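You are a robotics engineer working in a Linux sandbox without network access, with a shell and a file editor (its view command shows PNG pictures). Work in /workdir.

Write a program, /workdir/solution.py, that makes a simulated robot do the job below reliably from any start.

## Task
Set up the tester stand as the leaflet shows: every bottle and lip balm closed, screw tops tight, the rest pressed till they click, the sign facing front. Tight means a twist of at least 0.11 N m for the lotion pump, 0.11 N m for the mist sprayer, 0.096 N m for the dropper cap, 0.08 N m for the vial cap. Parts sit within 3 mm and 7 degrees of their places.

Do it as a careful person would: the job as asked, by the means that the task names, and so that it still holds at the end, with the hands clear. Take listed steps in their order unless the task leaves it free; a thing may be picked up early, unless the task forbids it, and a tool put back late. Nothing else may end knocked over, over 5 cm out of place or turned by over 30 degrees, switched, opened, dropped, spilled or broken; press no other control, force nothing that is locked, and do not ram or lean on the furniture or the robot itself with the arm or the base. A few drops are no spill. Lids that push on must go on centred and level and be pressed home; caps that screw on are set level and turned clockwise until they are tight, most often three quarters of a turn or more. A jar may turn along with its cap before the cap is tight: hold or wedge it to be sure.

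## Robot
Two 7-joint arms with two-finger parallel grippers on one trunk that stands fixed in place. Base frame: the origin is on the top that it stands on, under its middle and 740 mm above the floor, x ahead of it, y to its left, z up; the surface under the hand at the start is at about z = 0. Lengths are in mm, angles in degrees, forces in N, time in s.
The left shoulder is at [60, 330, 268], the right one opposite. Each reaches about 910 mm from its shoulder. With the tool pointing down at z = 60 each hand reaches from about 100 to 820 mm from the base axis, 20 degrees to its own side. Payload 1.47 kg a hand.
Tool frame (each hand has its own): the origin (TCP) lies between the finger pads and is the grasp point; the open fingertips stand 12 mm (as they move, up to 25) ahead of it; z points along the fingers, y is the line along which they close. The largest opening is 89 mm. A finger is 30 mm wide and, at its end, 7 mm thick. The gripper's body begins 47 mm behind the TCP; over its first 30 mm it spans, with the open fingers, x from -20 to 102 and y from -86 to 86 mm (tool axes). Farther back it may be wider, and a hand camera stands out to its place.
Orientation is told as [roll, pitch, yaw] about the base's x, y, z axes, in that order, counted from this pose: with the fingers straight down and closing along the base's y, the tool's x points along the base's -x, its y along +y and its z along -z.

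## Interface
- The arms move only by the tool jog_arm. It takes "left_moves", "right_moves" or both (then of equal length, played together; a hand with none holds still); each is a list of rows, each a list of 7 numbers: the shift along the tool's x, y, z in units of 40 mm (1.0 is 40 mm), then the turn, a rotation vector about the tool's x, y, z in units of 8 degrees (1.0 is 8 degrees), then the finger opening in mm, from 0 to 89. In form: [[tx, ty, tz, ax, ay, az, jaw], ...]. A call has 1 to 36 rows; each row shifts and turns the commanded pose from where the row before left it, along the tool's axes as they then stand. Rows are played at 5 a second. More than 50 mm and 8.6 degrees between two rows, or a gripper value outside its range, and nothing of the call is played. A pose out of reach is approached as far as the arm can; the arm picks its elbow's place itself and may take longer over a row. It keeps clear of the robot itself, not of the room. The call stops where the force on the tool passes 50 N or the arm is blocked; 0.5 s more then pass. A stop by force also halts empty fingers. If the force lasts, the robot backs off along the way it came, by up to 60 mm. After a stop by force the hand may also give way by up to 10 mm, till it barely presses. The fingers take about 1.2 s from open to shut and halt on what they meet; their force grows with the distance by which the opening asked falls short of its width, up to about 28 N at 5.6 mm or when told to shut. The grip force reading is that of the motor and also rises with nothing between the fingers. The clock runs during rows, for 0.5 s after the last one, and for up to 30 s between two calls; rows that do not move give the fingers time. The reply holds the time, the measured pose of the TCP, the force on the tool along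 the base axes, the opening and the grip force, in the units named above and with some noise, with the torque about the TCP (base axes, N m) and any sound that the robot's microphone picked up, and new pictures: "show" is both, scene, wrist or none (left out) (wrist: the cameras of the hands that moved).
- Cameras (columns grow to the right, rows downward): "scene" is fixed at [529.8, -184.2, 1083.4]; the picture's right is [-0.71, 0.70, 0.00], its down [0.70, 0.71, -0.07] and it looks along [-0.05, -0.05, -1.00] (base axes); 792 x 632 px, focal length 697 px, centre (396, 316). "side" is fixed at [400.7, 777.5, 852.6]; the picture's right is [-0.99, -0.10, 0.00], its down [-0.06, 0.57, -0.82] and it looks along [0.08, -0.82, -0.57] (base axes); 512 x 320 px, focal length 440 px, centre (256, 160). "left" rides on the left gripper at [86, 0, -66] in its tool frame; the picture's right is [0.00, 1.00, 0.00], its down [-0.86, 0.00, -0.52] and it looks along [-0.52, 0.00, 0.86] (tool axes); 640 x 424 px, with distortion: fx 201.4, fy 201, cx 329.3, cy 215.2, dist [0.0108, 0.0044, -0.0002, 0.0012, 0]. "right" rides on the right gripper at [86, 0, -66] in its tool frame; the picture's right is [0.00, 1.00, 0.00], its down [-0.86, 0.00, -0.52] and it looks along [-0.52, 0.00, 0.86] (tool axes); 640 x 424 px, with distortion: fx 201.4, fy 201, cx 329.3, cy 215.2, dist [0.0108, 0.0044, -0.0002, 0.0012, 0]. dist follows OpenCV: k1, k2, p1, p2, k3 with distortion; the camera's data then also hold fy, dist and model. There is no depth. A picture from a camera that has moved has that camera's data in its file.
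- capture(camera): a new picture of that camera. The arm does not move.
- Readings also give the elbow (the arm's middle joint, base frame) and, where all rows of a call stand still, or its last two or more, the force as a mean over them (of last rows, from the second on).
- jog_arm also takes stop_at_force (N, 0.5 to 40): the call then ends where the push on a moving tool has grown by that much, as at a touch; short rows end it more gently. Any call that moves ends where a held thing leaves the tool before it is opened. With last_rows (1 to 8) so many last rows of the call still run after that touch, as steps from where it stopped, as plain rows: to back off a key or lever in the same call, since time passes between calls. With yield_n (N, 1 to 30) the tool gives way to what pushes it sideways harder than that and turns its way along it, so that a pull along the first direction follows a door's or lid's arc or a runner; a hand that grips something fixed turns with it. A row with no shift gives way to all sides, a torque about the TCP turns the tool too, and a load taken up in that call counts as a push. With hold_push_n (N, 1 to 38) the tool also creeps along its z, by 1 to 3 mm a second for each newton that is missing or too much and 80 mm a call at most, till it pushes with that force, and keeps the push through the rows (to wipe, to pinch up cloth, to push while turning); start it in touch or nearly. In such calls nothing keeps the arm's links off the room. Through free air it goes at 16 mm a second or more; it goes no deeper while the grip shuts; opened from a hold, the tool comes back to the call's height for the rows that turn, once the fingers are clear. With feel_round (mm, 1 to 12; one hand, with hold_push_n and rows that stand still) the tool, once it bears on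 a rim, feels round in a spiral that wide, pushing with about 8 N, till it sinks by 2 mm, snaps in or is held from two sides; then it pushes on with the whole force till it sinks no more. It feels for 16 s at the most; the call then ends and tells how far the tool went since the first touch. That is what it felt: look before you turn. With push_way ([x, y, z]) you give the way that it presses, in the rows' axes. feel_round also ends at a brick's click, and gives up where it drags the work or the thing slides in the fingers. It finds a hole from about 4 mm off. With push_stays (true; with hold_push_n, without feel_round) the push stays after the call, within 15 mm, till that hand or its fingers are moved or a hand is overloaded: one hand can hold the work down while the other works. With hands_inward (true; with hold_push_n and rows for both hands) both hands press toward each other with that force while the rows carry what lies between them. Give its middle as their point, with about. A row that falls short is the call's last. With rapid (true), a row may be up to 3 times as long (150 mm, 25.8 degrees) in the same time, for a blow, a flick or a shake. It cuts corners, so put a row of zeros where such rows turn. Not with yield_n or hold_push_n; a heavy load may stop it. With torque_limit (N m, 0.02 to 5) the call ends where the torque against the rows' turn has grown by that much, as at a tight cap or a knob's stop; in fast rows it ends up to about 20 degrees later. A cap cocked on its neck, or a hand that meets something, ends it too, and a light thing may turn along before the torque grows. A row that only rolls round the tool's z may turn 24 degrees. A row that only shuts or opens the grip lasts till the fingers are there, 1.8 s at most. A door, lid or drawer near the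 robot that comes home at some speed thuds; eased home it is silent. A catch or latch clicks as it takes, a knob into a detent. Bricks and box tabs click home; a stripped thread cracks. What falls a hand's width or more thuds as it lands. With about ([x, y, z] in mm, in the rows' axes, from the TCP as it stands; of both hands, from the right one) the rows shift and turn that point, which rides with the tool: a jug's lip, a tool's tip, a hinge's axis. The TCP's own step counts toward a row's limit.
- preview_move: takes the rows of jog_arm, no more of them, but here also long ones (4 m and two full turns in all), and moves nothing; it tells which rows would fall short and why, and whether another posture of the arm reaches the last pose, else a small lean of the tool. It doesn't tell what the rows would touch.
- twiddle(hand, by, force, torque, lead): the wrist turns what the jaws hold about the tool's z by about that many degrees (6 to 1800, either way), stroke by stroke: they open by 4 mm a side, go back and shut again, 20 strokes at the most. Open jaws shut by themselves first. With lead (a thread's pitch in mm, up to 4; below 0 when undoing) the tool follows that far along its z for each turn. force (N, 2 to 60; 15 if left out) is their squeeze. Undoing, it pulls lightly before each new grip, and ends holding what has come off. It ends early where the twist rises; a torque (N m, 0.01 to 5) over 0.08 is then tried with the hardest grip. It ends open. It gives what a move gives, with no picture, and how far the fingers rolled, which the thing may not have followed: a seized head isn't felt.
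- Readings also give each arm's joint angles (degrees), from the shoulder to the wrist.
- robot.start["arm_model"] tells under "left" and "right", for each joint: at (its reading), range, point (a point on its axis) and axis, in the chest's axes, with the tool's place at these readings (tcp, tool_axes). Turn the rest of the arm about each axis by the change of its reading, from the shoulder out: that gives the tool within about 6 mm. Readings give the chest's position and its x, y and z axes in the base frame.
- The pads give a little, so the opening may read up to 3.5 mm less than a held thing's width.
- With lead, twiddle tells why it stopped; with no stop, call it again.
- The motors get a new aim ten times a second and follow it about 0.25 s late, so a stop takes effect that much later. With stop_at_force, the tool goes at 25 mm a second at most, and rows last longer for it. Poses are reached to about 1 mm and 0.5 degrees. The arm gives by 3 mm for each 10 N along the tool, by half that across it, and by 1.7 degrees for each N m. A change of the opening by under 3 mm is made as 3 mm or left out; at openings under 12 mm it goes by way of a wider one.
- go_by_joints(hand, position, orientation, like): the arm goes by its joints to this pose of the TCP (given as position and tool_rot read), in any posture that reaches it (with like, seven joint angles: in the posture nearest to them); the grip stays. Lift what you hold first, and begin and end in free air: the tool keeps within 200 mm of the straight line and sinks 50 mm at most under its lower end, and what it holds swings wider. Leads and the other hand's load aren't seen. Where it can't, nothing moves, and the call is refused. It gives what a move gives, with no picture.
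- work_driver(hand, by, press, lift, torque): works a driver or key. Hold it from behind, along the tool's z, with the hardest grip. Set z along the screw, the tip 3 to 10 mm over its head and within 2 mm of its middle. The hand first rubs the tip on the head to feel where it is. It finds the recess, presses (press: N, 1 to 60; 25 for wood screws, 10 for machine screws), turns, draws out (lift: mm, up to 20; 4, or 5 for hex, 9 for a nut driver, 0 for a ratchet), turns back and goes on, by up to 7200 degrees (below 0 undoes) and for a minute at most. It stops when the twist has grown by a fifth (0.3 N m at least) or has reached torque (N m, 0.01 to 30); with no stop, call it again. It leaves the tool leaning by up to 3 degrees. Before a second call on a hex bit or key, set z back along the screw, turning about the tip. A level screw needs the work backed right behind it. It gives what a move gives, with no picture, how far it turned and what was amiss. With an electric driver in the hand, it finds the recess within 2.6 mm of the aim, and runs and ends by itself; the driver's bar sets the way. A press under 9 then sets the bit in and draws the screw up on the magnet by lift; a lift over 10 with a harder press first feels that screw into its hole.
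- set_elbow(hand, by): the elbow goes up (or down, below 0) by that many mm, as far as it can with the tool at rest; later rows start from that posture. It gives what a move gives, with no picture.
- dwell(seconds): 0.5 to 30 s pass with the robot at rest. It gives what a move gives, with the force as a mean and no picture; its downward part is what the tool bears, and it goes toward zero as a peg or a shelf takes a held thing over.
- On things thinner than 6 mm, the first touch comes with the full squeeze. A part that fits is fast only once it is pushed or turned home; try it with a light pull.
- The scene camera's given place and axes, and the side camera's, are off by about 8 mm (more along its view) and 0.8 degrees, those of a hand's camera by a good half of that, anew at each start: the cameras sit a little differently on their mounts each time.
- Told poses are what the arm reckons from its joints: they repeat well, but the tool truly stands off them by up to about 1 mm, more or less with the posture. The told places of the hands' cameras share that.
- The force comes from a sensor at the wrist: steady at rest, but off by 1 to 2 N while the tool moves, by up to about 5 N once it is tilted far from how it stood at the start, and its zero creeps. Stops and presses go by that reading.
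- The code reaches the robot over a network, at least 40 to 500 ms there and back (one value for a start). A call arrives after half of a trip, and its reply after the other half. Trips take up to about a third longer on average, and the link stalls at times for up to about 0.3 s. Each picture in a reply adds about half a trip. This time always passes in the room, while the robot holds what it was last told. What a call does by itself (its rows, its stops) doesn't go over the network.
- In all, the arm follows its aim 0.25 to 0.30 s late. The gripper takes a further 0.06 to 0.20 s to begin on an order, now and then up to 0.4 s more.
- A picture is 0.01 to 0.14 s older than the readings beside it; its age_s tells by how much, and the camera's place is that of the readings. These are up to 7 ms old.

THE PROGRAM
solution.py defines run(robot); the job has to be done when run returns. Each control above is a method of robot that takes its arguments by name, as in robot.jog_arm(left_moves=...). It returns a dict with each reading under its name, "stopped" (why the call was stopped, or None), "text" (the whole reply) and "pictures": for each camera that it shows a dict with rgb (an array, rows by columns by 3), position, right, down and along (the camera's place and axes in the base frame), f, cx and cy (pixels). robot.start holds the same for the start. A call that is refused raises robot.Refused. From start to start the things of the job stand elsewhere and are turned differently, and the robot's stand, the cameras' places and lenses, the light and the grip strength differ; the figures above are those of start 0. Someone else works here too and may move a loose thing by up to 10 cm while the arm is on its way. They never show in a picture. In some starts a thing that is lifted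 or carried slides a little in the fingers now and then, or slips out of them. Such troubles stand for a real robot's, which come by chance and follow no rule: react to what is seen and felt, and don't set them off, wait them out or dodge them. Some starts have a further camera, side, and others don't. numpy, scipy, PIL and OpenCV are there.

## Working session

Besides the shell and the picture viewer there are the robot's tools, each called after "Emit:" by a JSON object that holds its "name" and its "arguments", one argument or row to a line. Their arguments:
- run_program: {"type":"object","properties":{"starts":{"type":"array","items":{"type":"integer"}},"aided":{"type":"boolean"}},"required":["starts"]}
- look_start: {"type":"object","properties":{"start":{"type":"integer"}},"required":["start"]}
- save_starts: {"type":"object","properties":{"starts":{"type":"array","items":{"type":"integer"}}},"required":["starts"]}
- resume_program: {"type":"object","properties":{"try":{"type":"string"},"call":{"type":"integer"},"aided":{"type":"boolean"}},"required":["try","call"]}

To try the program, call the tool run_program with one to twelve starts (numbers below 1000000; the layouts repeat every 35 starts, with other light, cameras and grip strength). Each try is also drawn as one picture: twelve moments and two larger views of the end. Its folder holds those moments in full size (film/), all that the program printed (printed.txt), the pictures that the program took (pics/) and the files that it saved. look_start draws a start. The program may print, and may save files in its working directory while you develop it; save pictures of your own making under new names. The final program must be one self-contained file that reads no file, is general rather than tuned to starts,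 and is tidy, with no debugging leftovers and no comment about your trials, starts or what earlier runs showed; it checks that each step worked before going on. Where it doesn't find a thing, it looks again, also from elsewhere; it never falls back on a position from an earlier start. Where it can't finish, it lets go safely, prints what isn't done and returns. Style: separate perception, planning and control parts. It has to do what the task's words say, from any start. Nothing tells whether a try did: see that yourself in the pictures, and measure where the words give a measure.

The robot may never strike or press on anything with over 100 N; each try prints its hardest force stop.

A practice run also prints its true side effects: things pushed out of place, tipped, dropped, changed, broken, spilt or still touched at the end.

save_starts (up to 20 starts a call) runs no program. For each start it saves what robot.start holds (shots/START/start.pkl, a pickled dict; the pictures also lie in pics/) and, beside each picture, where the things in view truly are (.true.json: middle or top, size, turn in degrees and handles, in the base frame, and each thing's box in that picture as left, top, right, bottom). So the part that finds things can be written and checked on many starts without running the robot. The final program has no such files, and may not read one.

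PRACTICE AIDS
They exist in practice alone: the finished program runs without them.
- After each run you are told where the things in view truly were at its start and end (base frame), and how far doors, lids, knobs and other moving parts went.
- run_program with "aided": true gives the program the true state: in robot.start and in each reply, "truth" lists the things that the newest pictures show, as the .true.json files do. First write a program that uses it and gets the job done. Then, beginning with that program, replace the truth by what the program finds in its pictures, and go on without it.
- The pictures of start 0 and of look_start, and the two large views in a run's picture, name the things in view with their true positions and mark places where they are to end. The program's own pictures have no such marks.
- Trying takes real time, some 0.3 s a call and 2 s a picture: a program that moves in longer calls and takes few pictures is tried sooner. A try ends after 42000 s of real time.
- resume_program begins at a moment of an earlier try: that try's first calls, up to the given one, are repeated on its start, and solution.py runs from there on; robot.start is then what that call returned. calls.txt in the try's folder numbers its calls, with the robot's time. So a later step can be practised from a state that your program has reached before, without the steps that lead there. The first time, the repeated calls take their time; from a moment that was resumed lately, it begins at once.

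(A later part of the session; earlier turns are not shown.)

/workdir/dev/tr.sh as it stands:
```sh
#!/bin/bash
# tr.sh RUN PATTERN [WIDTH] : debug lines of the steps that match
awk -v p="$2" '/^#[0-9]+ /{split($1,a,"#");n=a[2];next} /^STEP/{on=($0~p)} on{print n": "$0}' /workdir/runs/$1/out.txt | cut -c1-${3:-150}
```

```bash
cd /workdir/dev
./tr.sh 034_start23 "green cap" 140 | head -8; echo; ./tr.sh 034_start26 "green cap" 140 | head -14; echo; ./tr.sh 034_start26 "slim" 140 | grep -v "INSERT" | cut -c1-125 | head -70; grep -h "^TIP\|INSERT sign\|^LEAN" ../runs/034_*/out.txt | cut -c1-100 | head -12
```

```text
894: STEP green cap
903: LOCATE green cap set() [385.2 110.1   7.5] [ 0.6  0.4 -0.6] h-71 t180
912: LOCATE purple cap set() [399.9 120.1   9.6] [ 0.4  0.4 -0.6] h-120 t0
912: PLAN purple cap 11.9 right span17 [16.  -0.  27.6] (-125, -25, 35, 4.8) (-145, -25, 35, 0.6)
918: SIGHT purple cap 0.92 0.92 n64 d0.62 [-0.3 -0.4 -0. ]
920: SIGHT purple cap 0.93 0.96 n70 d0.59 [ 0.1  0.  -0.1]
925: HOLD 0.90 n63 d0.60 [-0.3  0.3 -0.2] 0.0
927: HOLD 0.93 n60 d0.31 [0.1 0.  0.1] 0.1

1196: STEP green cap
1205: LOCATE green cap set() [187.1  63.4  18. ] [-1.3  4.9  0. ] h-87 t0
1205: PLAN green cap 6.8 right span17 [14.5 -0.  27.6] (-85, -25, 35, 2.5) (-95, -25, 35, 0.9)
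1210: SIGHT green cap 0.98 0.98 n62 d0.49 [-0.3  0.6  0. ]
1212: SIGHT green cap 0.94 0.93 n86 d0.44 [-0.2  0.2  0.1]
1216: Trouble: the fingers closed to 19 mm where the green cap should be.
1217: STEP green cap
1228: LOCATE green cap set() [187.6  63.3  18.4] [ 0.3 -0.3  0.3] h-94 t0
1228: PLAN green cap 6.8 right span17 [14.6 -0.  27.6] (-85, -25, 35, 2.5) (-95, -25, 35, 0.9)
1233: SIGHT green cap 0.95 0.95 n61 d0.49 [-0.1  0.4  0. ]
1235: SIGHT green cap 0.97 0.95 n88 d0.43 [-0.1  0.4 -0.1]
1239: Trouble: the fingers closed to 19 mm where the green cap should be.
1240: STEP green cap
1249: LOCATE green cap set() [187.8  63.3  18.3] [ 0.1 -0.6 -0. ] h-99 t1

539: STEP slim cover
549: LOCATE slim cover set() [349.4 196.6  11. ] [ 0.9  0.3 -0.4] h-27 t90
551: PLAN slim cover 22.0 right span22 [10.3  0.  33.6] (18, 40, 40, 12.3) (-275, -50, 40, 1.9)
559: SIGHT slim cover 0.95 0.95 n63 d0.39 [ 0.2  0.  -0. ]
561: SIGHT slim cover 0.95 0.94 n71 d0.38 [-0.3 -0.   0.1]
565: Trouble: the fingers closed to 0 mm where the slim cover should be.
566: STEP slim cover
580: LOCATE slim cover set() [349.2 196.6  11. ] [ 0.3 -0.1 -0. ] h-26 t90
583: PLAN slim cover 21.3 right span22 [14.7 -0.  30.2] (19, 30, 34, 13.3) (-25, -60, 40, 1.3)
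589: SIGHT slim cover 0.83 0.81 n67 d0.40 [-0.2  0.   0. ]
591: SIGHT slim cover 0.82 0.82 n93 d0.39 [0.2 0.2 0. ]
595: Trouble: the fingers closed to 0 mm where the slim cover should be.
596: STEP slim cover
608: LOCATE slim cover set() [349.  196.6  11.1] [ 0.1 -0.3  0. ] h-26 t91
611: PLAN slim cover 21.3 right span22 [14.7 -0.  30.2] (19, 31, 34, 13.3) (-25, -60, 40, 1.3)
617: SIGHT slim cover 0.79 0.78 n78 d0.40 [-0.6 -0.1  0. ]
619: SIGHT slim cover 0.81 0.84 n83 d0.39 [0.1 0.2 0.1]
623: Trouble: the fingers closed to 0 mm where the slim cover should be.
624: STEP slim cover
637: LOCATE slim cover set() [349.3 196.7  11. ] [ 0.2  0.1 -0.3] h-26 t90
640: PLAN slim cover 21.3 right span22 [14.7  0.  30.2] (19, 30, 34, 13.3) (-25, -60, 40, 1.3)
646: SIGHT slim cover 0.86 0.84 n64 d0.40 [-0.2  0.1  0. ]
648: SIGHT slim cover 0.86 0.91 n90 d0.39 [0.3 0.  0. ]
652: Trouble: the fingers closed to 0 mm where the slim cover should be.
653: STEP slim cover
665: LOCATE slim cover set() [349.  196.4  11.1] [ 0.3 -0.1  0.1] h-26 t90
668: PLAN slim cover 21.3 right span22 [14.7 -0.  30.2] (19, 30, 34, 13.3) (-25, -60, 40, 1.3)
674: SIGHT slim cover 0.89 0.89 n66 d0.40 [-0.8  0.1  0.1]
676: SIGHT slim cover 0.82 0.87 n91 d0.39 [ 0.2 -0.3  0. ]
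680: Trouble: the fingers closed to 0 mm where the slim cover should be.
681: STEP slim cover
693: LOCATE slim cover set() [349.1 196.5  10.9] [ 0.4  0.1 -0.3] h-26 t90
696: PLAN slim cover 20.9 right span22 [10.3  0.  33.6] (19, 40, 40, 11.2) (-275, -50, 40, 1.9)
704: SIGHT slim cover 0.97 0.97 n59 d0.39 [-0.3  0.1  0.1]
706: SIGHT slim cover 0.96 0.97 n70 d0.38 [0.1 0.3 0.1]
710: Trouble: the fingers closed to 0 mm where the slim cover should be.
711: STEP slim cover
725: LOCATE slim cover set() [349.2 196.5  11. ] [ 0.1 -0.3 -0.1] h-26 t90
728: PLAN slim cover 21.3 right span22 [14.7  0.  30.2] (19, 30, 34, 13.3) (-25, -60, 40, 1.3)
734: SIGHT slim cover 0.78 0.77 n77 d0.40 [ 0.2 -0.  -0. ]
736: SIGHT slim cover 0.82 0.82 n88 d0.39 [-0.2 -0.2  0. ]
740: Trouble: the fingers closed to 0 mm where the slim cover should be.
741: STEP slim cover
754: LOCATE slim cover set() [349.1 196.6  10.8] [ 0.   0.1 -0.1] h-26 t90
757: PLAN slim cover 21.7 right span22 [ 5.7  0.  35.3] (19, 50, 40, 13.0) (-285, -40, 40, 1.3)
764: SIGHT slim cover 0.96 0.96 n67 d0.39 [-0.7  0.  -0. ]
766: SIGHT slim cover 0.94 0.97 n70 d0.39 [ 0.3 -0.1  0. ]
771: HOLD 0.98 n47 d0.68 [-0.3  0.1  0.5] 0.8
775: HOLD 0.94 n66 d0.48 [0.2 0.1 0.4] 0.1
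779: HOLD 0.92 n125 d0.30 [-0.3 -0.1 -0.3] 0.0
779: WAYUP -0.007645607
779: SEATED mist sprayer 0.73 n558 d0.29 [-1.9 -0.9  0.1] [-23.8  18.   44.1]
782: HOLD 0.88 n48 d0.51 [0.2 0.  0.3] 0.1
866: Trouble: the slim cover does not go into its place.
871: HOLD 0.90 n52 d0.40 [-0.2 -0.  -0.2] 0.0
TIP 0.0 85.0 None [[-86.7, -0.6, 3.6], [83.3, -0.1, 4.8]]
INSERT sign gap 0.4 foot 33.8 [0.6 0.2]
LEAN 0.3
TIP 0.0 85.0 None [[-86.4, 0.3, 3.9], [83.6, 0.6, 5.0]]
INSERT sign gap 0.0 foot 32.9 [0.4 0.1]
LEAN 0.4
TIP 0.0 85.0 None [[-87.0, -0.3, 4.8], [83.0, -0.3, 5.8]]
INSERT sign gap 0.2 foot 33.6 [ 0.8 -0.8]
LEAN 0.6
TIP 0.0 85.0 None [[-86.2, -0.0, 3.6], [83.8, 0.1, 5.6]]
INSERT sign gap 0.4 foot 33.3 [0.6 0.2]
LEAN 0.3
```

```bash
cd /workdir; wc -l dev/src/*; ls runs | tail -15
```

```text
# NOTES (keep up to date; context gets compacted)
## Task facts
Leaflet steps (keep order): 1 stand (already there) 2 bottles into upper holes (lotion,mist,serum,vial from -u to +u) 3 pump/sprayer/dropper (screw), roller (press)
4 wide cover(lotion), slim cover(mist), vial cap(screw) 5 tubes pink,yellow,green,purple 6 balm caps (same colours) 7 sign in slot. No labels in leaflet -> yaw free.
Stand frame S: origin stand centre on table, u = base yaw 135, v = back (base 225). start0 origin (515.55,-332.75); starts 1,14,25,31: (480.4,-296.9).
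Stand u+-130, v -75..75, step at v=-15, z 30 / 50; upper holes v=16.4 u=-92,-24,40,98 r=21,18,15,11.3 floor z=34; lower holes v=-43.6 u=+-30,+-90 r 9.3; slot v 56.8..64.2 u+-86
Mat u+-360, v -180..140, z=8 (things on it wake and roll slowly once anything on it is touched). Sign starts at v=120 (170x4x110, z 8..118). Table: v>-228,u>-505. Wall v~565, cork board ~535 (elbow hit it at v=482!).
Posts (u,v,top): A(173,87,~102) B(252,90, holds sprayer) C(318,90,66) D(295,21.5,20); rings r~12.5 h~16 at u=-185.5,-245.5 v=-55.5; u=-186,-246,-306 v=11.4
Truth list lacks balm caps; its yaw is useless for lying things. Lying at start: pump,dropper,roller,vial cap,slim cover nearly always; wide cover, serum, vial, tubes sometimes.
## Robot
xArm7; j7 dead zone when camera side points to own shoulder. jog = min-norm IK (predictable), go_by_joints = linear in joints. tip(w)=sqrt(3025-(w/2-9)^2)-30.
TR(yaw,tilt): tilt>0 camera side up; camera side dir = yaw+180. Camera looks straight down at tilt 31. Table-level tilt range about -40..65.
Hand cam mount error up to 9 mm along view, f 0.5%, centre 1-2 px: calibrate on the stand edges (0.2 px).
Exploration helpers: dev/xk.py, dev/xv.py (not for the final file). Write logs to a file (printed tail costs tokens). Each run reply costs ~1.3k tokens per start.
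      0 dev/src/__pycache__
    169 dev/src/a_geometry.py
    125 dev/src/b_robot.py
    196 dev/src/c_things.py
    101 dev/src/d2_parts.py
    369 dev/src/d3_search.py
    253 dev/src/d4_judge.py
    410 dev/src/d_vision.py
    665 dev/src/e_planning.py
    218 dev/src/f_control.py
    146 dev/src/g_scout.py
    377 dev/src/h_skills.py
    163 dev/src/i_job.py
   3192 total
033_start17
033_start18
033_start19
033_start20
033_start21
034_start22
034_start23
034_start24
034_start25
034_start26
034_start27
034_start28
034_start29
034_start30
034_start32wc: dev/src/__pycache__: Is a directory
```

```bash
cd /workdir/dev; cat src/h_skills.py
```

```text
from g_scout import *
# ======================================================================================================================
# CONTROL: taking, setting, screwing and pressing
# ======================================================================================================================


class Skills:
    """What a hand does with one part. Each skill checks its own result and raises Trouble where that is amiss."""

    NEAR = 28.0                                  # the height above a grip from which the last look is taken
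    LEAD, TURNING_PUSH, HARDEST_PRESS = 3.0, 17.0, 42.0

    def __init__(self, rig, scout):
        self.rig, self.scout = rig, scout
        self.turned = {}                         # how far each top has been screwed since it was set on

    @property
    def world(self):
        return self.rig.world

    def sight(self, views, name):
        """Corrects a loose part's pose from new views, and makes sure that it has not been moved or rolled away.

        The last view counts most, since the arm's own errors are there the most like those at the grip.
        """
        world, kind, screens = self.world, KINDS[name], world_screens(self.world, name)
        before, spread = world.parts[name], spread_of(kind, world.parts[name])
        fit = fit_around(views, kind, before, screens, spread, 2 if kind.length else 5)
        last = fit_part(views[-1:], kind, fit.pose, screens, np.minimum(spread / 2, 0.6), reaches=(2.0, 1.3))
        print("SIGHT", name, f"{fit.share:.2f} {last.share:.2f} n{last.count} d{fit.doubt:.2f}", carry(last.pose, UP * kind.middle) - world.middle(name))  # DEBUG
        if last.count > 15 and last.near < 0.73:
            last = reconsidered(views[-1:], world, kind, last, screens, 0.17)
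            print("AGAIN", f"{last.share:.2f}", carry(last.pose, UP * kind.middle) - world.middle(name), round(angle_between(last.pose[:3, 2], before[:3, 2])))  # DEBUG
        pose = same_way_round(kind, last.pose, before)
        if last.count > 15 and last.share < 0.35 or angle_between(pose[:3, 2], before[:3, 2]) > 30:
            raise Trouble(f"the {name} is no longer as it was")
        world.parts[name] = pose

    def grip_pose(self, name, transfer):
        """Where the tool has to be to take a part as planned, now that its pose is known better."""
        kind, pose = KINDS[name], self.world.parts[name]
        low = tool_for(transfer.pick.low, transfer.hold, pose, keep_heading=kind.length > 0)
        return shifted(low, UP * max(floor_at(self.world, kind, pose) - pad_bottom(low, transfer.span), 0))

    def reach_round(self, hand, low, name):
        """Lowers the open fingers on both sides of a part."""
        for height in (12.0, 0.0):
            if hand.feel_down(shifted(low, UP * height), pace=3.0, force=4.0) + height > 2.5 and hand.stopped:
                raise Trouble(f"the fingers met something on their way down to the {name}")

    def pick(self, hand, name, transfer):
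        rig, world, kind, stroke = self.rig, self.world, KINDS[name], transfer.pick
        rig.approach(hand, stroke)
        views = [rig.view(hand.side)]
        self.sight(views, name)
        hand.glide(shifted(self.grip_pose(name, transfer), UP * self.NEAR))
        views.append(rig.view(hand.side))
        self.sight(views, name)
        low = self.grip_pose(name, transfer)
        free = rig.room(hand, handled=name).fits(shifted(low, UP * 0.5), stroke.opening)
        if not free and apart(low, stroke.low)[0] > 2.5:
            raise Trouble(f"there is no room for the fingers at the {name}")
        self.reach_round(hand, low, name)
        hand.set_jaw(0)
        felt = min(set(COVERS) - world.seated, key=lambda cover: abs(KINDS[cover].width - hand.width), default=name)
        if name in COVERS and felt != name and transfer.span == kind.width and hand.grips(KINDS[felt].width):
            world.swap(*COVERS)
            hand.set_jaw(stroke.opening)
            raise Trouble(f"the {name} turns out to be the {felt}")
        if not (hand.grips(transfer.span) or is_askew(transfer.hold) and hand.width > kind.width - 4):
            width = hand.width
            hand.set_jaw(stroke.opening)
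            raise Trouble(f"the fingers closed to {width:.0f} mm where the {name} should be")
        source = world.parts.pop(name)
        hand.held, hand.hold = kind, between_jaws(kind, np.linalg.inv(hand.pose) @ source)
        hand.span, hand.downward = transfer.span, None
        hand.rise()
        spread = TAKEN_LYING_SPREAD if is_lying(source) else TAKEN_STANDING_SPREAD
        self.measure_hold(hand, [rig.view(hand.side)], spread)

    def check_grip(self, hand):
        """Makes sure that the part is still between the fingers as it was; if it is gone, it is sought below them."""
        kind, below = hand.held, hand.pose[:3, 3]
        if hand.grips(hand.span):
            return
        if hand.width > 2 and hand.grips(hand.width):
            hand.span = hand.width
            if is_askew(hand.hold):
                return
            raise Trouble(f"the {kind.name} has slid out of its grip")
        hand.held, below[2] = None, self.world.ground(below) + kind.width / 2
        self.world.parts[kind.name] = along(below - [kind.middle, 0, 0], direction(0.0))
        self.world.missing.add(kind.name)
        raise Trouble(f"the {kind.name} slipped out of the fingers")

    def measure_hold(self, hand, views, spread=CARRIED_SPREAD):
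        """Looks how a part is held. It slides downwards if at all; when just taken, it may be off along its axis."""
        self.check_grip(hand)
        if is_askew(hand.hold):
            return
        down, axis, before = unit(-UP @ hand.pose[:3, :3] * [1, 0, 1]), hand.hold[:3, 2], hand.downward
        ways = [down, axis, -axis] if before is None else [down, unit(down + before), before]
        fit = fit_hold([view.in_tool_frame() for view in views], hand.held, hand.hold, spread, ways)
        print("HOLD", f"{fit.near:.2f} n{fit.count} d{fit.doubt:.2f}", carry(fit.pose, UP * hand.held.middle) - carry(hand.hold, UP * hand.held.middle), f"{angle_between(fit.pose[:3, 2], hand.hold[:3, 2]):.1f}")  # DEBUG
        hand.hold, hand.downward = fit.pose, down

    def check_way_up(self, hand, views):
        """Makes sure that a cap or a clear cover, which is now upright, has its closed end at the top."""
        kind, views = hand.held, [view.in_tool_frame() for view in views]
        print("WAYUP", closedness(views, kind, hand.hold, Screens(), True) if kind.clear else kind.is_cap and hollowness(views, kind, flipped(kind, hand.hold), Screens()))  # DEBUG
        if wrong_way_round(views, kind, hand.hold, Screens(), True):
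            hand.hold = hand.hold @ make_pose(turn(1, 180.0), UP * kind.height)
            raise Trouble(f"the {kind.name} is held upside down")

    def bring(self, hand, stroke):
        """Carries the held part to the top of a stroke, and looks whether it has slid on the way."""
        self.rig.approach(hand, stroke)
        self.measure_hold(hand, [self.rig.view(hand.side)])

    def let_go(self, hand, opening):
        """Opens the fingers on a part that rests on something, and withdraws."""
        self.world.parts[hand.held.name] = hand.pose @ hand.hold
        hand.held = None
        hand.set_jaw(opening)
        hand.rise()

    def lay_down(self, hand, stroke, pose):
        """Leaves the held part loose, at about that pose."""
        kind = hand.held
        self.bring(hand, stroke)
        low, room = tool_for(stroke.low, hand.hold, pose, keep_heading=kind.length > 0), self.rig.room(hand)
        if is_askew(hand.hold) or not (room.fits(shifted(low, UP * 2.5), stroke.opening)
                                       and can_reach(hand.arm, room, hand.joints, low)):
            low = stroke.low
        hand.move(shifted(low, UP * 8), pace=5.0, stop_at_force=4.0)
        if not hand.stopped:
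            spare = pad_bottom(low, hand.span) - floor_at(self.world, kind, pose)
            hand.feel_down(shifted(low, -UP * np.clip(spare, 3, 15)))
        self.let_go(hand, stroke.opening)

    def setting_pose(self, hand, stroke):
        """Where the tool has to be to set the held part in place, as it is now held."""
        kind, target, room = hand.held, resting_place(self.world, hand.held.name), self.rig.room(hand)
        low = tool_for(stroke.low, hand.hold, target, keep_heading=kind.length > 0)
        distance, angle = apart(low, stroke.low)
        free = room.fits(shifted(low, UP * 2.5), stroke.opening) and can_reach(hand.arm, room, hand.joints, low)
        if pad_bottom(low, kind.width) < target[2, 3] + kind.reach - 3 or not free and max(distance, angle) > 3:
            raise Trouble(f"the {kind.name} has shifted too far in the fingers")
        return low

    def aim(self, hand, stroke):
        """Looks past the held part at its place. Returns the tool pose that sets it there."""
        rig, world, kind = self.rig, self.world, hand.held
        low, depth = self.setting_pose(hand, stroke), entry_depth(kind)
        rim = carry(resting_place(world, kind.name), ring(kind.width / 2, depth, 12))

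        def screens_at(pose):
            return (hand_screens(pose, hand.width) + part_screens(kind, pose @ hand.hold) + world_screens(world, kind.on))

        views = []
        for pose in plan_peeks(hand.arm, rig.room(hand), hand.joints, shifted(low, UP * (depth + 8)), hand.opening,
                               hand.load, rim, screens_at):
            hand.glide(pose)
            views.append(rig.view(hand.side))
        self.measure_hold(hand, views)
        self.check_way_up(hand, views)
        if not kind.on:
            self.measure_stand(views)
        elif not self.measure_seated(views, kind.on):
            raise Trouble(f"the {kind.on} is not seen in its place")
        return self.setting_pose(hand, stroke)

    def measure_stand(self, views):
        stand, share = fit_stand(views, self.world.stand, world_screens(self.world))
        print("STAND", f"{share:.2f}", stand[:3, 3] - self.world.stand[:3, 3])  # DEBUG
        if share < 0.3:
            raise Trouble("the stand is not where it was")
        self.world.stand = stand

    def measure_seated(self, views, name):
        """Corrects the pose of a part in the stand. Tells whether the views show it there."""
        fit = fit_seated(views, self.world, name)
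        print("SEATED", name, f"{fit.share:.2f} n{fit.count} d{fit.doubt:.2f}", fit.pose[:3, 3] - self.world.parts[name][:3, 3], carry(np.linalg.inv(self.world.stand), fit.pose[:3, 3]))  # DEBUG
        if fit.share > 0.3 and fit.count > 15:
            self.world.parts[name] = fit.pose
        return self.world.parts[name] is fit.pose

    def confirm_seated(self, hand, name):
        """Makes sure that a part is in its place: by a look from where the hand is, or else from the front."""
        if not (self.measure_seated([self.rig.view(hand.side)], name)
                or self.measure_seated(self.scout.look_at_seated(hand, name), name)):
            self.mark_lost(name)
            raise Trouble(f"the {name} is not seen in its place")

    def lower(self, hand, low):
        """Lowers the held part towards the tool pose low till it meets something. Returns how far above low that is."""
        kind = hand.held
        force, pace = (3.0, 0.7) if kind.on else (6.0, 1.1)
        for height, speed in ((engagement(kind) + 3, 2.5 * pace), (-6.0, pace)):
            if hand.height > low[2, 3] + height + 1.5:
                hand.feel_down(shifted(low, UP * height), speed, force)
                self.check_grip(hand)
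                if hand.stopped:
                    print("INSERT", kind.name, f"gap {hand.height - low[2, 3]:.1f} foot {(hand.pose @ hand.hold)[2, 3]:.1f}", hand.pose[:2, 3] - low[:2, 3])  # DEBUG
                    return hand.height - low[2, 3]
        raise Trouble(f"the {kind.name} found nothing to rest on")

    def insert(self, hand, stroke, low):
        """Lowers the held part till it rests in its place. Where it meets a rim, it tries again a little to the side.

        A screw top is not lifted for that, since it would take its bottle along if it has caught the thread.
        """
        kind = hand.held
        slack = max(0.45 * engagement(kind), 2.5)
        hand.glide(shifted(low, UP * (entry_depth(kind) + 7)))
        gap = self.lower(hand, low)
        for offset in np.vstack([np.zeros(3), ring(1.0, 0, 6)[[3, 0, 2, 5, 4, 1]], ring(1.9, 0, 10), ring(2.8, 0, 12)]):
            if gap < slack:
                return
            if not offset.any():
                self.measure_hold(hand, [self.rig.view(hand.side)])
                before, low = low, self.setting_pose(hand, stroke)
                gap = (hand.pose @ hand.hold)[2, 3] - (low @ hand.hold)[2, 3]
                if gap < slack or max(apart(before, low)) < 1:
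                    continue
            if kind.twist and gap < engagement(kind) + 4:
                return hand.feel_round(3.5)
            aim = shifted(low, turn(2, azimuth(low[:3, 1]) + 90) @ offset)
            hand.glide(shifted(hand.pose, UP * 3), pace=3.0)
            hand.glide(shifted(aim, UP * (gap + 3)), pace=2.0)
            gap = self.lower(hand, aim)
        if gap >= slack:
            raise Trouble(f"the {kind.name} does not go into its place")

    def tip_in(self, hand, low):
        """Puts the sign into its slot, which is barely longer: one corner first, which is drawn against the slot's end.

        Where a corner meets the stand's top, the sign pivots in the fingers; it is then tried again a little to the side.
        """
        kind, home, depth = hand.held, low @ hand.hold, entry_depth(hand.held)
        first = np.array([-kind.length / 2, 0, 0])

        def tipped(angle, *shift):
            return home @ make_pose(turn(1, -angle), first + shift) @ upright(-first) @ np.linalg.inv(hand.hold)

        for across in (0.0, -1.5, 1.5, -3.0, 3.0):
            corner = first
            hand.glide(tipped(4, 7, across, depth + 6))
            hand.feel_down(tipped(4, 7, across, depth - 7), pace=1.0, force=4.0)
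            if not hand.stopped:
                corner = -first
                hand.glide(tipped(4, -3, across, depth - 7), pace=1.5)
                hand.move(tipped(0, -3, across, depth - 11), pace=1.2, stop_at_force=5.0)
            print("TIP", across, corner[0], hand.stopped, carry(np.linalg.inv(home) @ hand.pose @ hand.hold, [first, -first]).round(1).tolist())  # DEBUG
            if not hand.stopped and self.lower(hand, tipped(0, -1, 0, 0)) < 5:
                return
            self.check_grip(hand)
            sunk = np.clip(depth - carry(np.linalg.inv(home) @ hand.pose @ hand.hold, corner)[2], 0, 6)
            hand.hold = nudged(kind, hand.hold, np.array([0, 0, 0, 0, -np.degrees(sunk / corner[0]), 0]))
            hand.glide(shifted(hand.pose, UP * (depth + 4)))
        raise Trouble(f"the {kind.name} does not go into its place")

    def set_in_place(self, hand, stroke):
        world, kind, name = self.world, hand.held, hand.held.name
        self.bring(hand, stroke)
        low = self.aim(hand, stroke)
        clicks = hand.clicks
        if kind.length:
            self.tip_in(hand, low)
            self.slide_off(hand)
        else:
            self.insert(hand, stroke, low)
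        self.let_go(hand, stroke.opening)
        world.parts[name], self.turned[name] = resting_place(world, name), 0.0
        world.seated.add(name)
        if hand.clicks > clicks and not kind.twist or name in HOLES:
            self.mark_closed(name)
        self.confirm_seated(hand, name)

    def slide_off(self, hand):
        """Lets the sign rock to rest between the barely opened fingers, which then slide off it upwards."""
        hand.play([], KINDS["sign"].width + 3.3, rest=8)
        hand.move(shifted(hand.pose, UP * 32), pace=3.0)

    def straighten(self, hand, name):
        """Sets the sign upright if it leans in its slot."""
        for _ in range(3):
            print("LEAN", round(sign_lean(self.world), 1))  # DEBUG
            if sign_lean(self.world) < 3:
                return self.mark_closed(name)
            stroke = plan_straightening(hand.arm, self.rig.room(hand, [name]), hand.joints)
            self.rig.approach(hand, stroke)
            self.reach_round(hand, stroke.low, name)
            hand.set_jaw(0)
            self.slide_off(hand)
            hand.rise()
            self.confirm_seated(hand, name)
        raise Trouble(f"the {name} leans in its slot")

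    def mark_closed(self, name):
        self.world.parts[name] = shifted(self.world.parts[name], -UP * KINDS[name].travel)
        self.world.closed.add(name)

    def mark_lost(self, name):
        self.world.seated.discard(name)
        self.world.closed.discard(name)
        self.world.missing.add(name)

    def come_over(self, hand, name, stroke):
        """Brings the empty hand over a part in the stand. Returns the stroke's low pose, corrected by a look."""
        before = self.world.parts[name][:3, 3]
        self.rig.approach(hand, stroke)
        hand.glide(shifted(stroke.low, UP * self.NEAR))
        self.measure_seated([self.rig.view(hand.side)], name)
        return shifted(stroke.low, (self.world.parts[name][:3, 3] - before) * [1, 1, 0])

    def screw(self, hand, name):
        """Turns a top till the twist is well over what it needs, pushing down so that its bottle stays put.

        A top that binds before it has gone a turn is cocked; it is turned back to find its thread.
        """
        kind, world, turned, binds = KINDS[name], self.world, self.turned, 0
        stroke, arc = plan_turning(hand.arm, self.rig.room(hand, handled=name), kind, world.parts[name], hand.joints)
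        low, limit = self.come_over(hand, name, stroke), turned[name] + 1300

        def grip_at(angle):
            return low @ upright(UP * np.clip(self.LEAD * turned[name] / 360, 0, kind.travel), angle)

        self.reach_round(hand, grip_at(0.0), name)
        while turned[name] < limit and binds < 4:
            tare = hand.force
            hand.set_jaw(0)
            if not hand.grips(kind.width):
                raise Trouble(f"the fingers do not find the {name}")
            push = self.TURNING_PUSH + 5 * (turned[name] > 850)
            for share in (0.6, 1.0):
                hand.bear_down(share * push, tare)
            angle = hand.roll(arc, self.LEAD, pace=6.0, torque_limit=1.5 * kind.twist)
            stopped = bool(hand.stopped)
            hand.ease_off()
            turned[name] += angle
            print("SCREW", name, round(turned[name]), f"sunk {low[2, 3] - hand.height:.1f}", stopped)  # DEBUG
            tight = stopped and turned[name] > 360
            if stopped and not tight:
                binds, angle = binds + 1, angle + hand.roll(-angle - 10, self.LEAD, torque_limit=3 * kind.twist)
                turned[name] = max(turned[name] - arc, 0.0)
            hand.set_jaw(stroke.opening)
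            if tight:
                hand.rise()
                return self.mark_closed(name)
            if angle > 100:
                hand.glide(grip_at(angle / 2))
            hand.glide(grip_at(0.0))
        raise Trouble(f"the {name} does not get tight")

    def press(self, hand, name):
        """Presses a top with the shut fingertips, harder and harder, till it clicks."""
        kind, world = KINDS[name], self.world
        stroke = plan_pressing(hand.arm, self.rig.room(hand, [name]), kind, world.parts[name], hand.joints)
        low = self.come_over(hand, name, stroke)
        hand.glide(shifted(low, UP * 6), rest=2)
        tare, clicks = hand.force, hand.clicks
        first = hand.feel_down(shifted(low, -UP * 8)) - 8
        if not hand.stopped:
            self.mark_lost(name)
            raise Trouble(f"the fingertips do not find the {name}")
        for force in np.arange(10.0, self.HARDEST_PRESS + 1, 8.0):
            if hand.clicks == clicks:
                hand.bear_down(force, tare)
        hand.ease_off()
        hand.move(shifted(low, UP * (first + 1)))  # DEBUG
        last = hand.feel_down(shifted(low, -UP * 10)) - 10  # DEBUG
        print("PRESS", name, f"first {first:.1f} last {last:.1f} top {hand.height - fingertip(0):.1f}", hand.clicks - clicks)  # DEBUG
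        hand.rise()
        if hand.clicks == clicks:
            raise Trouble(f"the {name} does not click")
        self.mark_closed(name)
```

```bash
cd /workdir/dev; cat src/i_job.py
```

```text
from h_skills import *
# ======================================================================================================================
# THE JOB
# ======================================================================================================================


class Job:
    """The leaflet's steps, in its order."""

    TRIES = 8
    AWKWARD = 20.0                               # the cost of a plan from which on it pays to move things first
    ROLL = 27.0                                  # how far a lying part may roll when the mat is shaken

    def __init__(self, robot):
        self.rig = Rig(robot)
        self.scout = Scout(self.rig)
        self.skills = Skills(self.rig, self.scout)
        self.way_back = None                     # the stroke and the pose with which the held part was taken

    @property
    def world(self):
        return self.rig.world

    def plan(self, name, source, without=()):
        """How the right hand would take a part from source to its place; without names parts to leave out."""
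        hand, there = self.rig.right, resting_place(self.world, name)
        room = self.rig.room(hand, [name, *without], [(name, source), (name, there)], handled=name)
        return plan_setting(hand.arm, room, name, hand.joints, source)

    def cost_onward(self, name, pose, without=()):
        transfer = self.plan(name, pose, without)
        return transfer.cost if transfer else np.inf

    def take(self, hand, name, transfer):
        d = lambda st: (round(azimuth(st.low[:3, 0]) - 135), round(np.degrees(np.arcsin(st.low[2, 0]))), st.opening, round(float(st.cost), 1))  # DEBUG
        print("PLAN", name, f"{transfer.cost:.1f}", hand.side, f"span{transfer.span:.0f}", transfer.hold[:3, 3], d(transfer.pick), d(transfer.place))  # DEBUG
        self.way_back = transfer.pick, self.world.parts[name]
        self.skills.pick(hand, name, transfer)

    def stage(self, hand, name, limit):
        """Moves a part to where, and turns it to how, it is easier to take. Returns False if that costs over limit."""
        world, kind, source = self.world, KINDS[name], self.world.parts[name]
        self.rig.park(self.rig.other(hand))
        room, best = self.rig.room(hand, handled=name), None
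        for stand_in in stand_ins(kind) if is_lying(source) else [StandIn(kind, kind)]:
            if limit - stand_in.cost > self.AWKWARD - 3 and stand_in.is_free(room, source):
                plan = partial(stand_in.plan, hand.arm, room, hand.joints, source)
                found = best_leaving(world, name, world.middle(name), plan, partial(self.cost_onward, name),
                                     limit - stand_in.cost)
                best, limit = (found, found[0].cost + stand_in.cost - 2) if found else (best, limit)
        if best:
            self.take(hand, name, best[0])
            self.skills.lay_down(hand, best[0].place, best[1])
        return bool(best)

    def clear_beside(self, name, cost):
        """Moves a neighbour away, if a part is then taken for much less than cost. Tells whether it did."""
        world, pose = self.world, self.world.parts[name]
        gaps = {other: nearest(carry(pose, KINDS[name].skin(6)), carry(its_pose, KINDS[other].skin(6)))
                for other, its_pose in world.others(name, "sign", *world.seated, *world.missing)}
        costs = {other: self.cost_onward(name, pose, [other]) for other in gaps if gaps[other] < 40}
        for other in sorted(costs, key=lambda other: (costs[other], gaps[other])):
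            if costs[other] + 10 <= cost:
                self.scout.locate(self.rig.right, other)
                if any(self.stage(hand, other, 2 * self.AWKWARD + 10) for hand in self.rig.hands[::-1]):
                    return True
        return False

    def fetch_and_set(self, name):
        rig = self.rig
        for moves_left in range(4, -1, -1):
            self.scout.locate(rig.right, name)
            transfer = self.plan(name, self.world.parts[name])
            cost = transfer.cost if transfer else np.inf
            if not (moves_left and cost > self.AWKWARD and (
                    self.stage(rig.right, name, cost - 3) or self.stage(rig.left, name, cost - 8)
                    or self.clear_beside(name, cost))):
                break
        if not transfer:
            raise Trouble(f"no way is found to bring the {name} to its place")
        rig.park(rig.left)
        self.take(rig.right, name, transfer)
        self.skills.set_in_place(rig.right, transfer.place)

    def put_down(self, hand):
        """Leaves what a hand holds where it is best taken up again; else where it came from; else right below."""
        world, kind = self.world, hand.held
        self.skills.check_grip(hand)
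        hand.rise()
        room = self.rig.room(hand)
        best = None if kind.length or hand.span != kind.width else best_leaving(
            world, kind.name, hand.pose[:3, 3],
            lambda pose: plan_placing(hand.arm, room, kind, hand.joints, hand.hold, pose, floor_at(world, kind, pose)),
            lambda pose: min(self.cost_onward(kind.name, pose), 60))
        for way in filter(None, (best, self.way_back)):
            try:
                return self.skills.lay_down(hand, *way)
            except Trouble as trouble:
                print(f"Putting down: {trouble}.")
                self.skills.check_grip(hand)
        hand.feel_down(shifted(hand.pose, -UP * hand.height), pace=8.0)
        self.skills.let_go(hand, hand.width + 12)
        world.missing.add(kind.name)

    def let_go_safely(self):
        """Puts down what a hand holds, and brings both hands into free air."""
        for hand in self.rig.hands:
            hand.ease_off()
            try:
                if hand.held:
                    self.put_down(hand)
            except Trouble as trouble:
                print(f"Putting down: {trouble}.")
            if not hand.held and hand.rise_to is not None and hand.jaw == 0 and hand.width > 5:
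                hand.set_jaw(hand.width + 9)
            hand.rise()

    def secure(self, name):
        """Moves a part that could roll off the mat, once that is touched, to where it cannot."""
        try:
            print("STEP secure", name, room_to_roll(self.world, name))  # DEBUG
            self.scout.locate(self.rig.right, name)
            if room_to_roll(self.world, name) < self.ROLL:
                any(self.stage(hand, name, 2 * self.AWKWARD + 10) for hand in self.rig.hands[::-1])
        except Trouble as trouble:
            print(f"Trouble: {trouble}.")
            self.let_go_safely()

    def do_step(self, name):
        world, kind, hand, skills = self.world, KINDS[name], self.rig.right, self.skills
        for _ in range(self.TRIES):
            if name in world.closed or kind.on and kind.on not in world.closed:
                return
            try:
                print("STEP", name)  # DEBUG
                if name not in world.seated:
                    self.fetch_and_set(name)
                if name not in world.closed:
                    (skills.screw if kind.twist else skills.press if kind.on else skills.straighten)(hand, name)
            except Trouble as trouble:
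                print(f"Trouble: {trouble}.")
                self.let_go_safely()

    def carry_out(self):
        self.scout.survey()
        rooms = {name: room_to_roll(self.world, name) for name in self.world.parts}
        for name in sorted(rooms, key=rooms.get):
            if rooms[name] < self.ROLL:
                self.secure(name)
        for name in KINDS:
            self.do_step(name)
        self.rig.park(self.rig.right)


def run(robot):
    job = Job(robot)
    try:
        job.carry_out()
    except (Trouble, robot.Refused) as trouble:
        print(f"Giving up: {trouble}.")
        job.let_go_safely()
    undone = [name for name in KINDS if not job.world or name not in job.world.closed]
    print("Not done: " + ", ".join(undone) + "." if undone else "The stand is set up.")
```

```bash
cd /workdir/dev; cat tr.sh g.sh; ./tr.sh 034_start29 "wide|vial cap" 220 | head -150
```

```text
#!/bin/bash
# tr.sh RUN PATTERN [WIDTH] : debug lines of the steps that match
awk -v p="$2" '/^#[0-9]+ /{split($1,a,"#");n=a[2];next} /^STEP/{on=($0~p)} on{print n": "$0}' /workdir/runs/$1/out.txt | cut -c1-${3:-150}
#!/bin/bash
# g.sh RUN FROM TO [WIDTH] : raw log lines
awk -v a=$2 -v b=$3 '/^#[0-9]+ /{split($1,x,"#");n=x[2]} n>=a&&n<=b' /workdir/runs/$1/out.txt | cut -c1-${4:-200}
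509: STEP wide cover
519: LOCATE wide cover {'vial cap'} [375.4  68.6  12.2] [ 0.2 -0.  -0.2] h-45 t91
519: PLAN wide cover 18.6 right span25 [-18.   -0.   21.9] (-180, -1, 43, 9.8) (-45, 90, 43, 5.3)
525: SIGHT wide cover 0.52 0.54 n89 d0.50 [ 0.3  0.  -0. ]
527: SIGHT wide cover 0.56 0.62 n104 d0.49 [-0.1 -0.1 -0.1]
532: HOLD 0.76 n75 d0.74 [-0.1 -0.2  0.2] 0.1
544: HOLD 0.89 n76 d0.56 [-1.8 -0.1 -0.2] 3.8
548: HOLD 0.67 n156 d0.42 [ 0.  -0.1  0. ] 0.0
548: WAYUP -0.10103035
548: Trouble: the wide cover is held upside down.
553: HOLD 0.63 n75 d0.43 [0.2 0.  0. ] 0.0
557: STEP wide cover
564: LOCATE wide cover {'vial cap', 'wide cover'} [-169.7 -138.2   20.6] [0. 0. 0.] h135 t90
613: Trouble: the wide cover is not to be found.
613: STEP wide cover
645: LOCATE wide cover {'wide cover'} [-170.8 -132.1   20.3] [0. 0. 0.] h134 t90
702: LOCATE wide cover {'wide cover'} [-73.6 127.8  20.3] [0. 0. 0.] h47 t90
760: LOCATE wide cover {'wide cover'} [-73.6 128.2   8.6] [0. 0. 0.] h46 t91
760: Trouble: the wide cover is not to be found.
760: STEP wide cover
794: LOCATE wide cover {'wide cover'} [347.3 139.3  12.3] [0. 0. 0.] h-1 t90
810: LOCATE wide cover set() [186.3 130.1  15.5] [ 60.6 -22.8   3.2] h45 t81
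823: LOCATE wide cover {'wide cover'} [186.3 130.1  15.5] [0. 0. 0.] h45 t81
823: Trouble: the wide cover is not to be found.
823: STEP wide cover
840: LOCATE wide cover {'wide cover'} [189.4  92.4  21.5] [0. 0. 0.] h-88 t0
898: LOCATE wide cover {'wide cover'} [-75.  127.1  20.3] [0. 0. 0.] h50 t90
912: LOCATE wide cover {'wide cover'} [-71.9 128.7  20.3] [0. 0. 0.] h46 t90
912: Trouble: the wide cover is not to be found.
912: STEP wide cover
971: LOCATE wide cover {'wide cover'} [-70.9 129.8  20.3] [0. 0. 0.] h136 t90
987: LOCATE wide cover set() [ 96.  128.5  20.3] [-42.3  52.6  -1.2] h46 t91
994: LOCATE wide cover {'wide cover'} [ 96.  128.5  20.3] [0. 0. 0.] h46 t91
994: Trouble: the wide cover is not to be found.
994: STEP wide cover
1052: LOCATE wide cover {'wide cover'} [-74.  126.9  20.3] [0. 0. 0.] h46 t90
1085: LOCATE wide cover {'wide cover'} [-171.  -132.4   20.3] [0. 0. 0.] h136 t90
1135: Trouble: the wide cover is not to be found.
1135: STEP wide cover
1174: LOCATE wide cover {'wide cover'} [348.1 135.1  21.5] [0. 0. 0.] h-35 t0
1190: LOCATE wide cover set() [204.5  93.   24.5] [66.6 13.6 11. ] h-50 t82
1201: LOCATE wide cover {'wide cover'} [204.5  93.   24.5] [0. 0. 0.] h-50 t82
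1201: Trouble: the wide cover is not to be found.
1249: STEP vial cap
1262: LOCATE vial cap {'wide cover'} [ 373.5 -100.7   10.2] [ 0.  -4.4 -0.1] h-78 t90
1262: PLAN vial cap 7.2 right span21 [-19.9   0.   23.3] (-212, -5, 39, 4.1) (-195, 85, 39, 0.9)
1267: SIGHT vial cap 0.58 0.56 n91 d0.53 [0.8 0.1 0. ]
1269: SIGHT vial cap 0.61 0.58 n98 d0.51 [0.2 0.5 0. ]
1274: HOLD 0.65 n69 d0.76 [-0.3  0.1 -0.4] 0.2
1278: HOLD 0.70 n66 d0.44 [-0.6 -0.1 -0. ] 0.1
1282: HOLD 0.68 n138 d0.43 [-0.3 -0.3 -0. ] 0.1
1282: WAYUP -0.09867668
1282: SEATED roller insert 0.72 n267 d0.43 [ 0.1  0.  -0. ] [99.5 18.2 90.2]
1284: INSERT vial cap gap 17.8 foot 110.5 [ 0.1 -0.2]
1285: HOLD 0.85 n74 d0.62 [-6.7  0.2  0.9] 11.9
1289: SEATED vial cap 0.57 n135 d0.46 [-0.1 -0.6  0. ] [99.2 18.8 92.7]
1295: SEATED vial cap 0.41 n155 d0.50 [-0.2 -0.7  0. ] [98.8 19.4 92.7]
1298: Trouble: the fingers do not find the vial cap.
1300: STEP vial cap
1304: SEATED vial cap 0.55 n154 d0.50 [0.2 0.2 0. ] [98.8 19.1 92.7]
1307: Trouble: the fingers do not find the vial cap.
1309: STEP vial cap
1313: SEATED vial cap 0.57 n154 d0.49 [-0.   0.3 -0. ] [99.  18.9 92.7]
1316: Trouble: the fingers do not find the vial cap.
1318: STEP vial cap
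1322: SEATED vial cap 0.44 n147 d0.49 [0.2 0.3 0. ] [99.1 18.6 92.7]
1325: Trouble: the fingers do not find the vial cap.
1327: STEP vial cap
1331: SEATED vial cap 0.52 n151 d0.50 [-0.1  0.2 -0. ] [99.3 18.5 92.7]
1334: Trouble: the fingers do not find the vial cap.
1336: STEP vial cap
1340: SEATED vial cap 0.53 n147 d0.49 [-0.3 -0.2 -0. ] [99.4 18.8 92.7]
1343: Trouble: the fingers do not find the vial cap.
1345: STEP vial cap
1349: SEATED vial cap 0.56 n150 d0.49 [ 0.  -0.1 -0. ] [99.3 18.9 92.7]
1352: Trouble: the fingers do not find the vial cap.
1353: STEP vial cap
1357: SEATED vial cap 0.47 n153 d0.49 [ 0.1 -0.3  0. ] [99.  19.  92.7]
1360: Trouble: the fingers do not find the vial cap.
```

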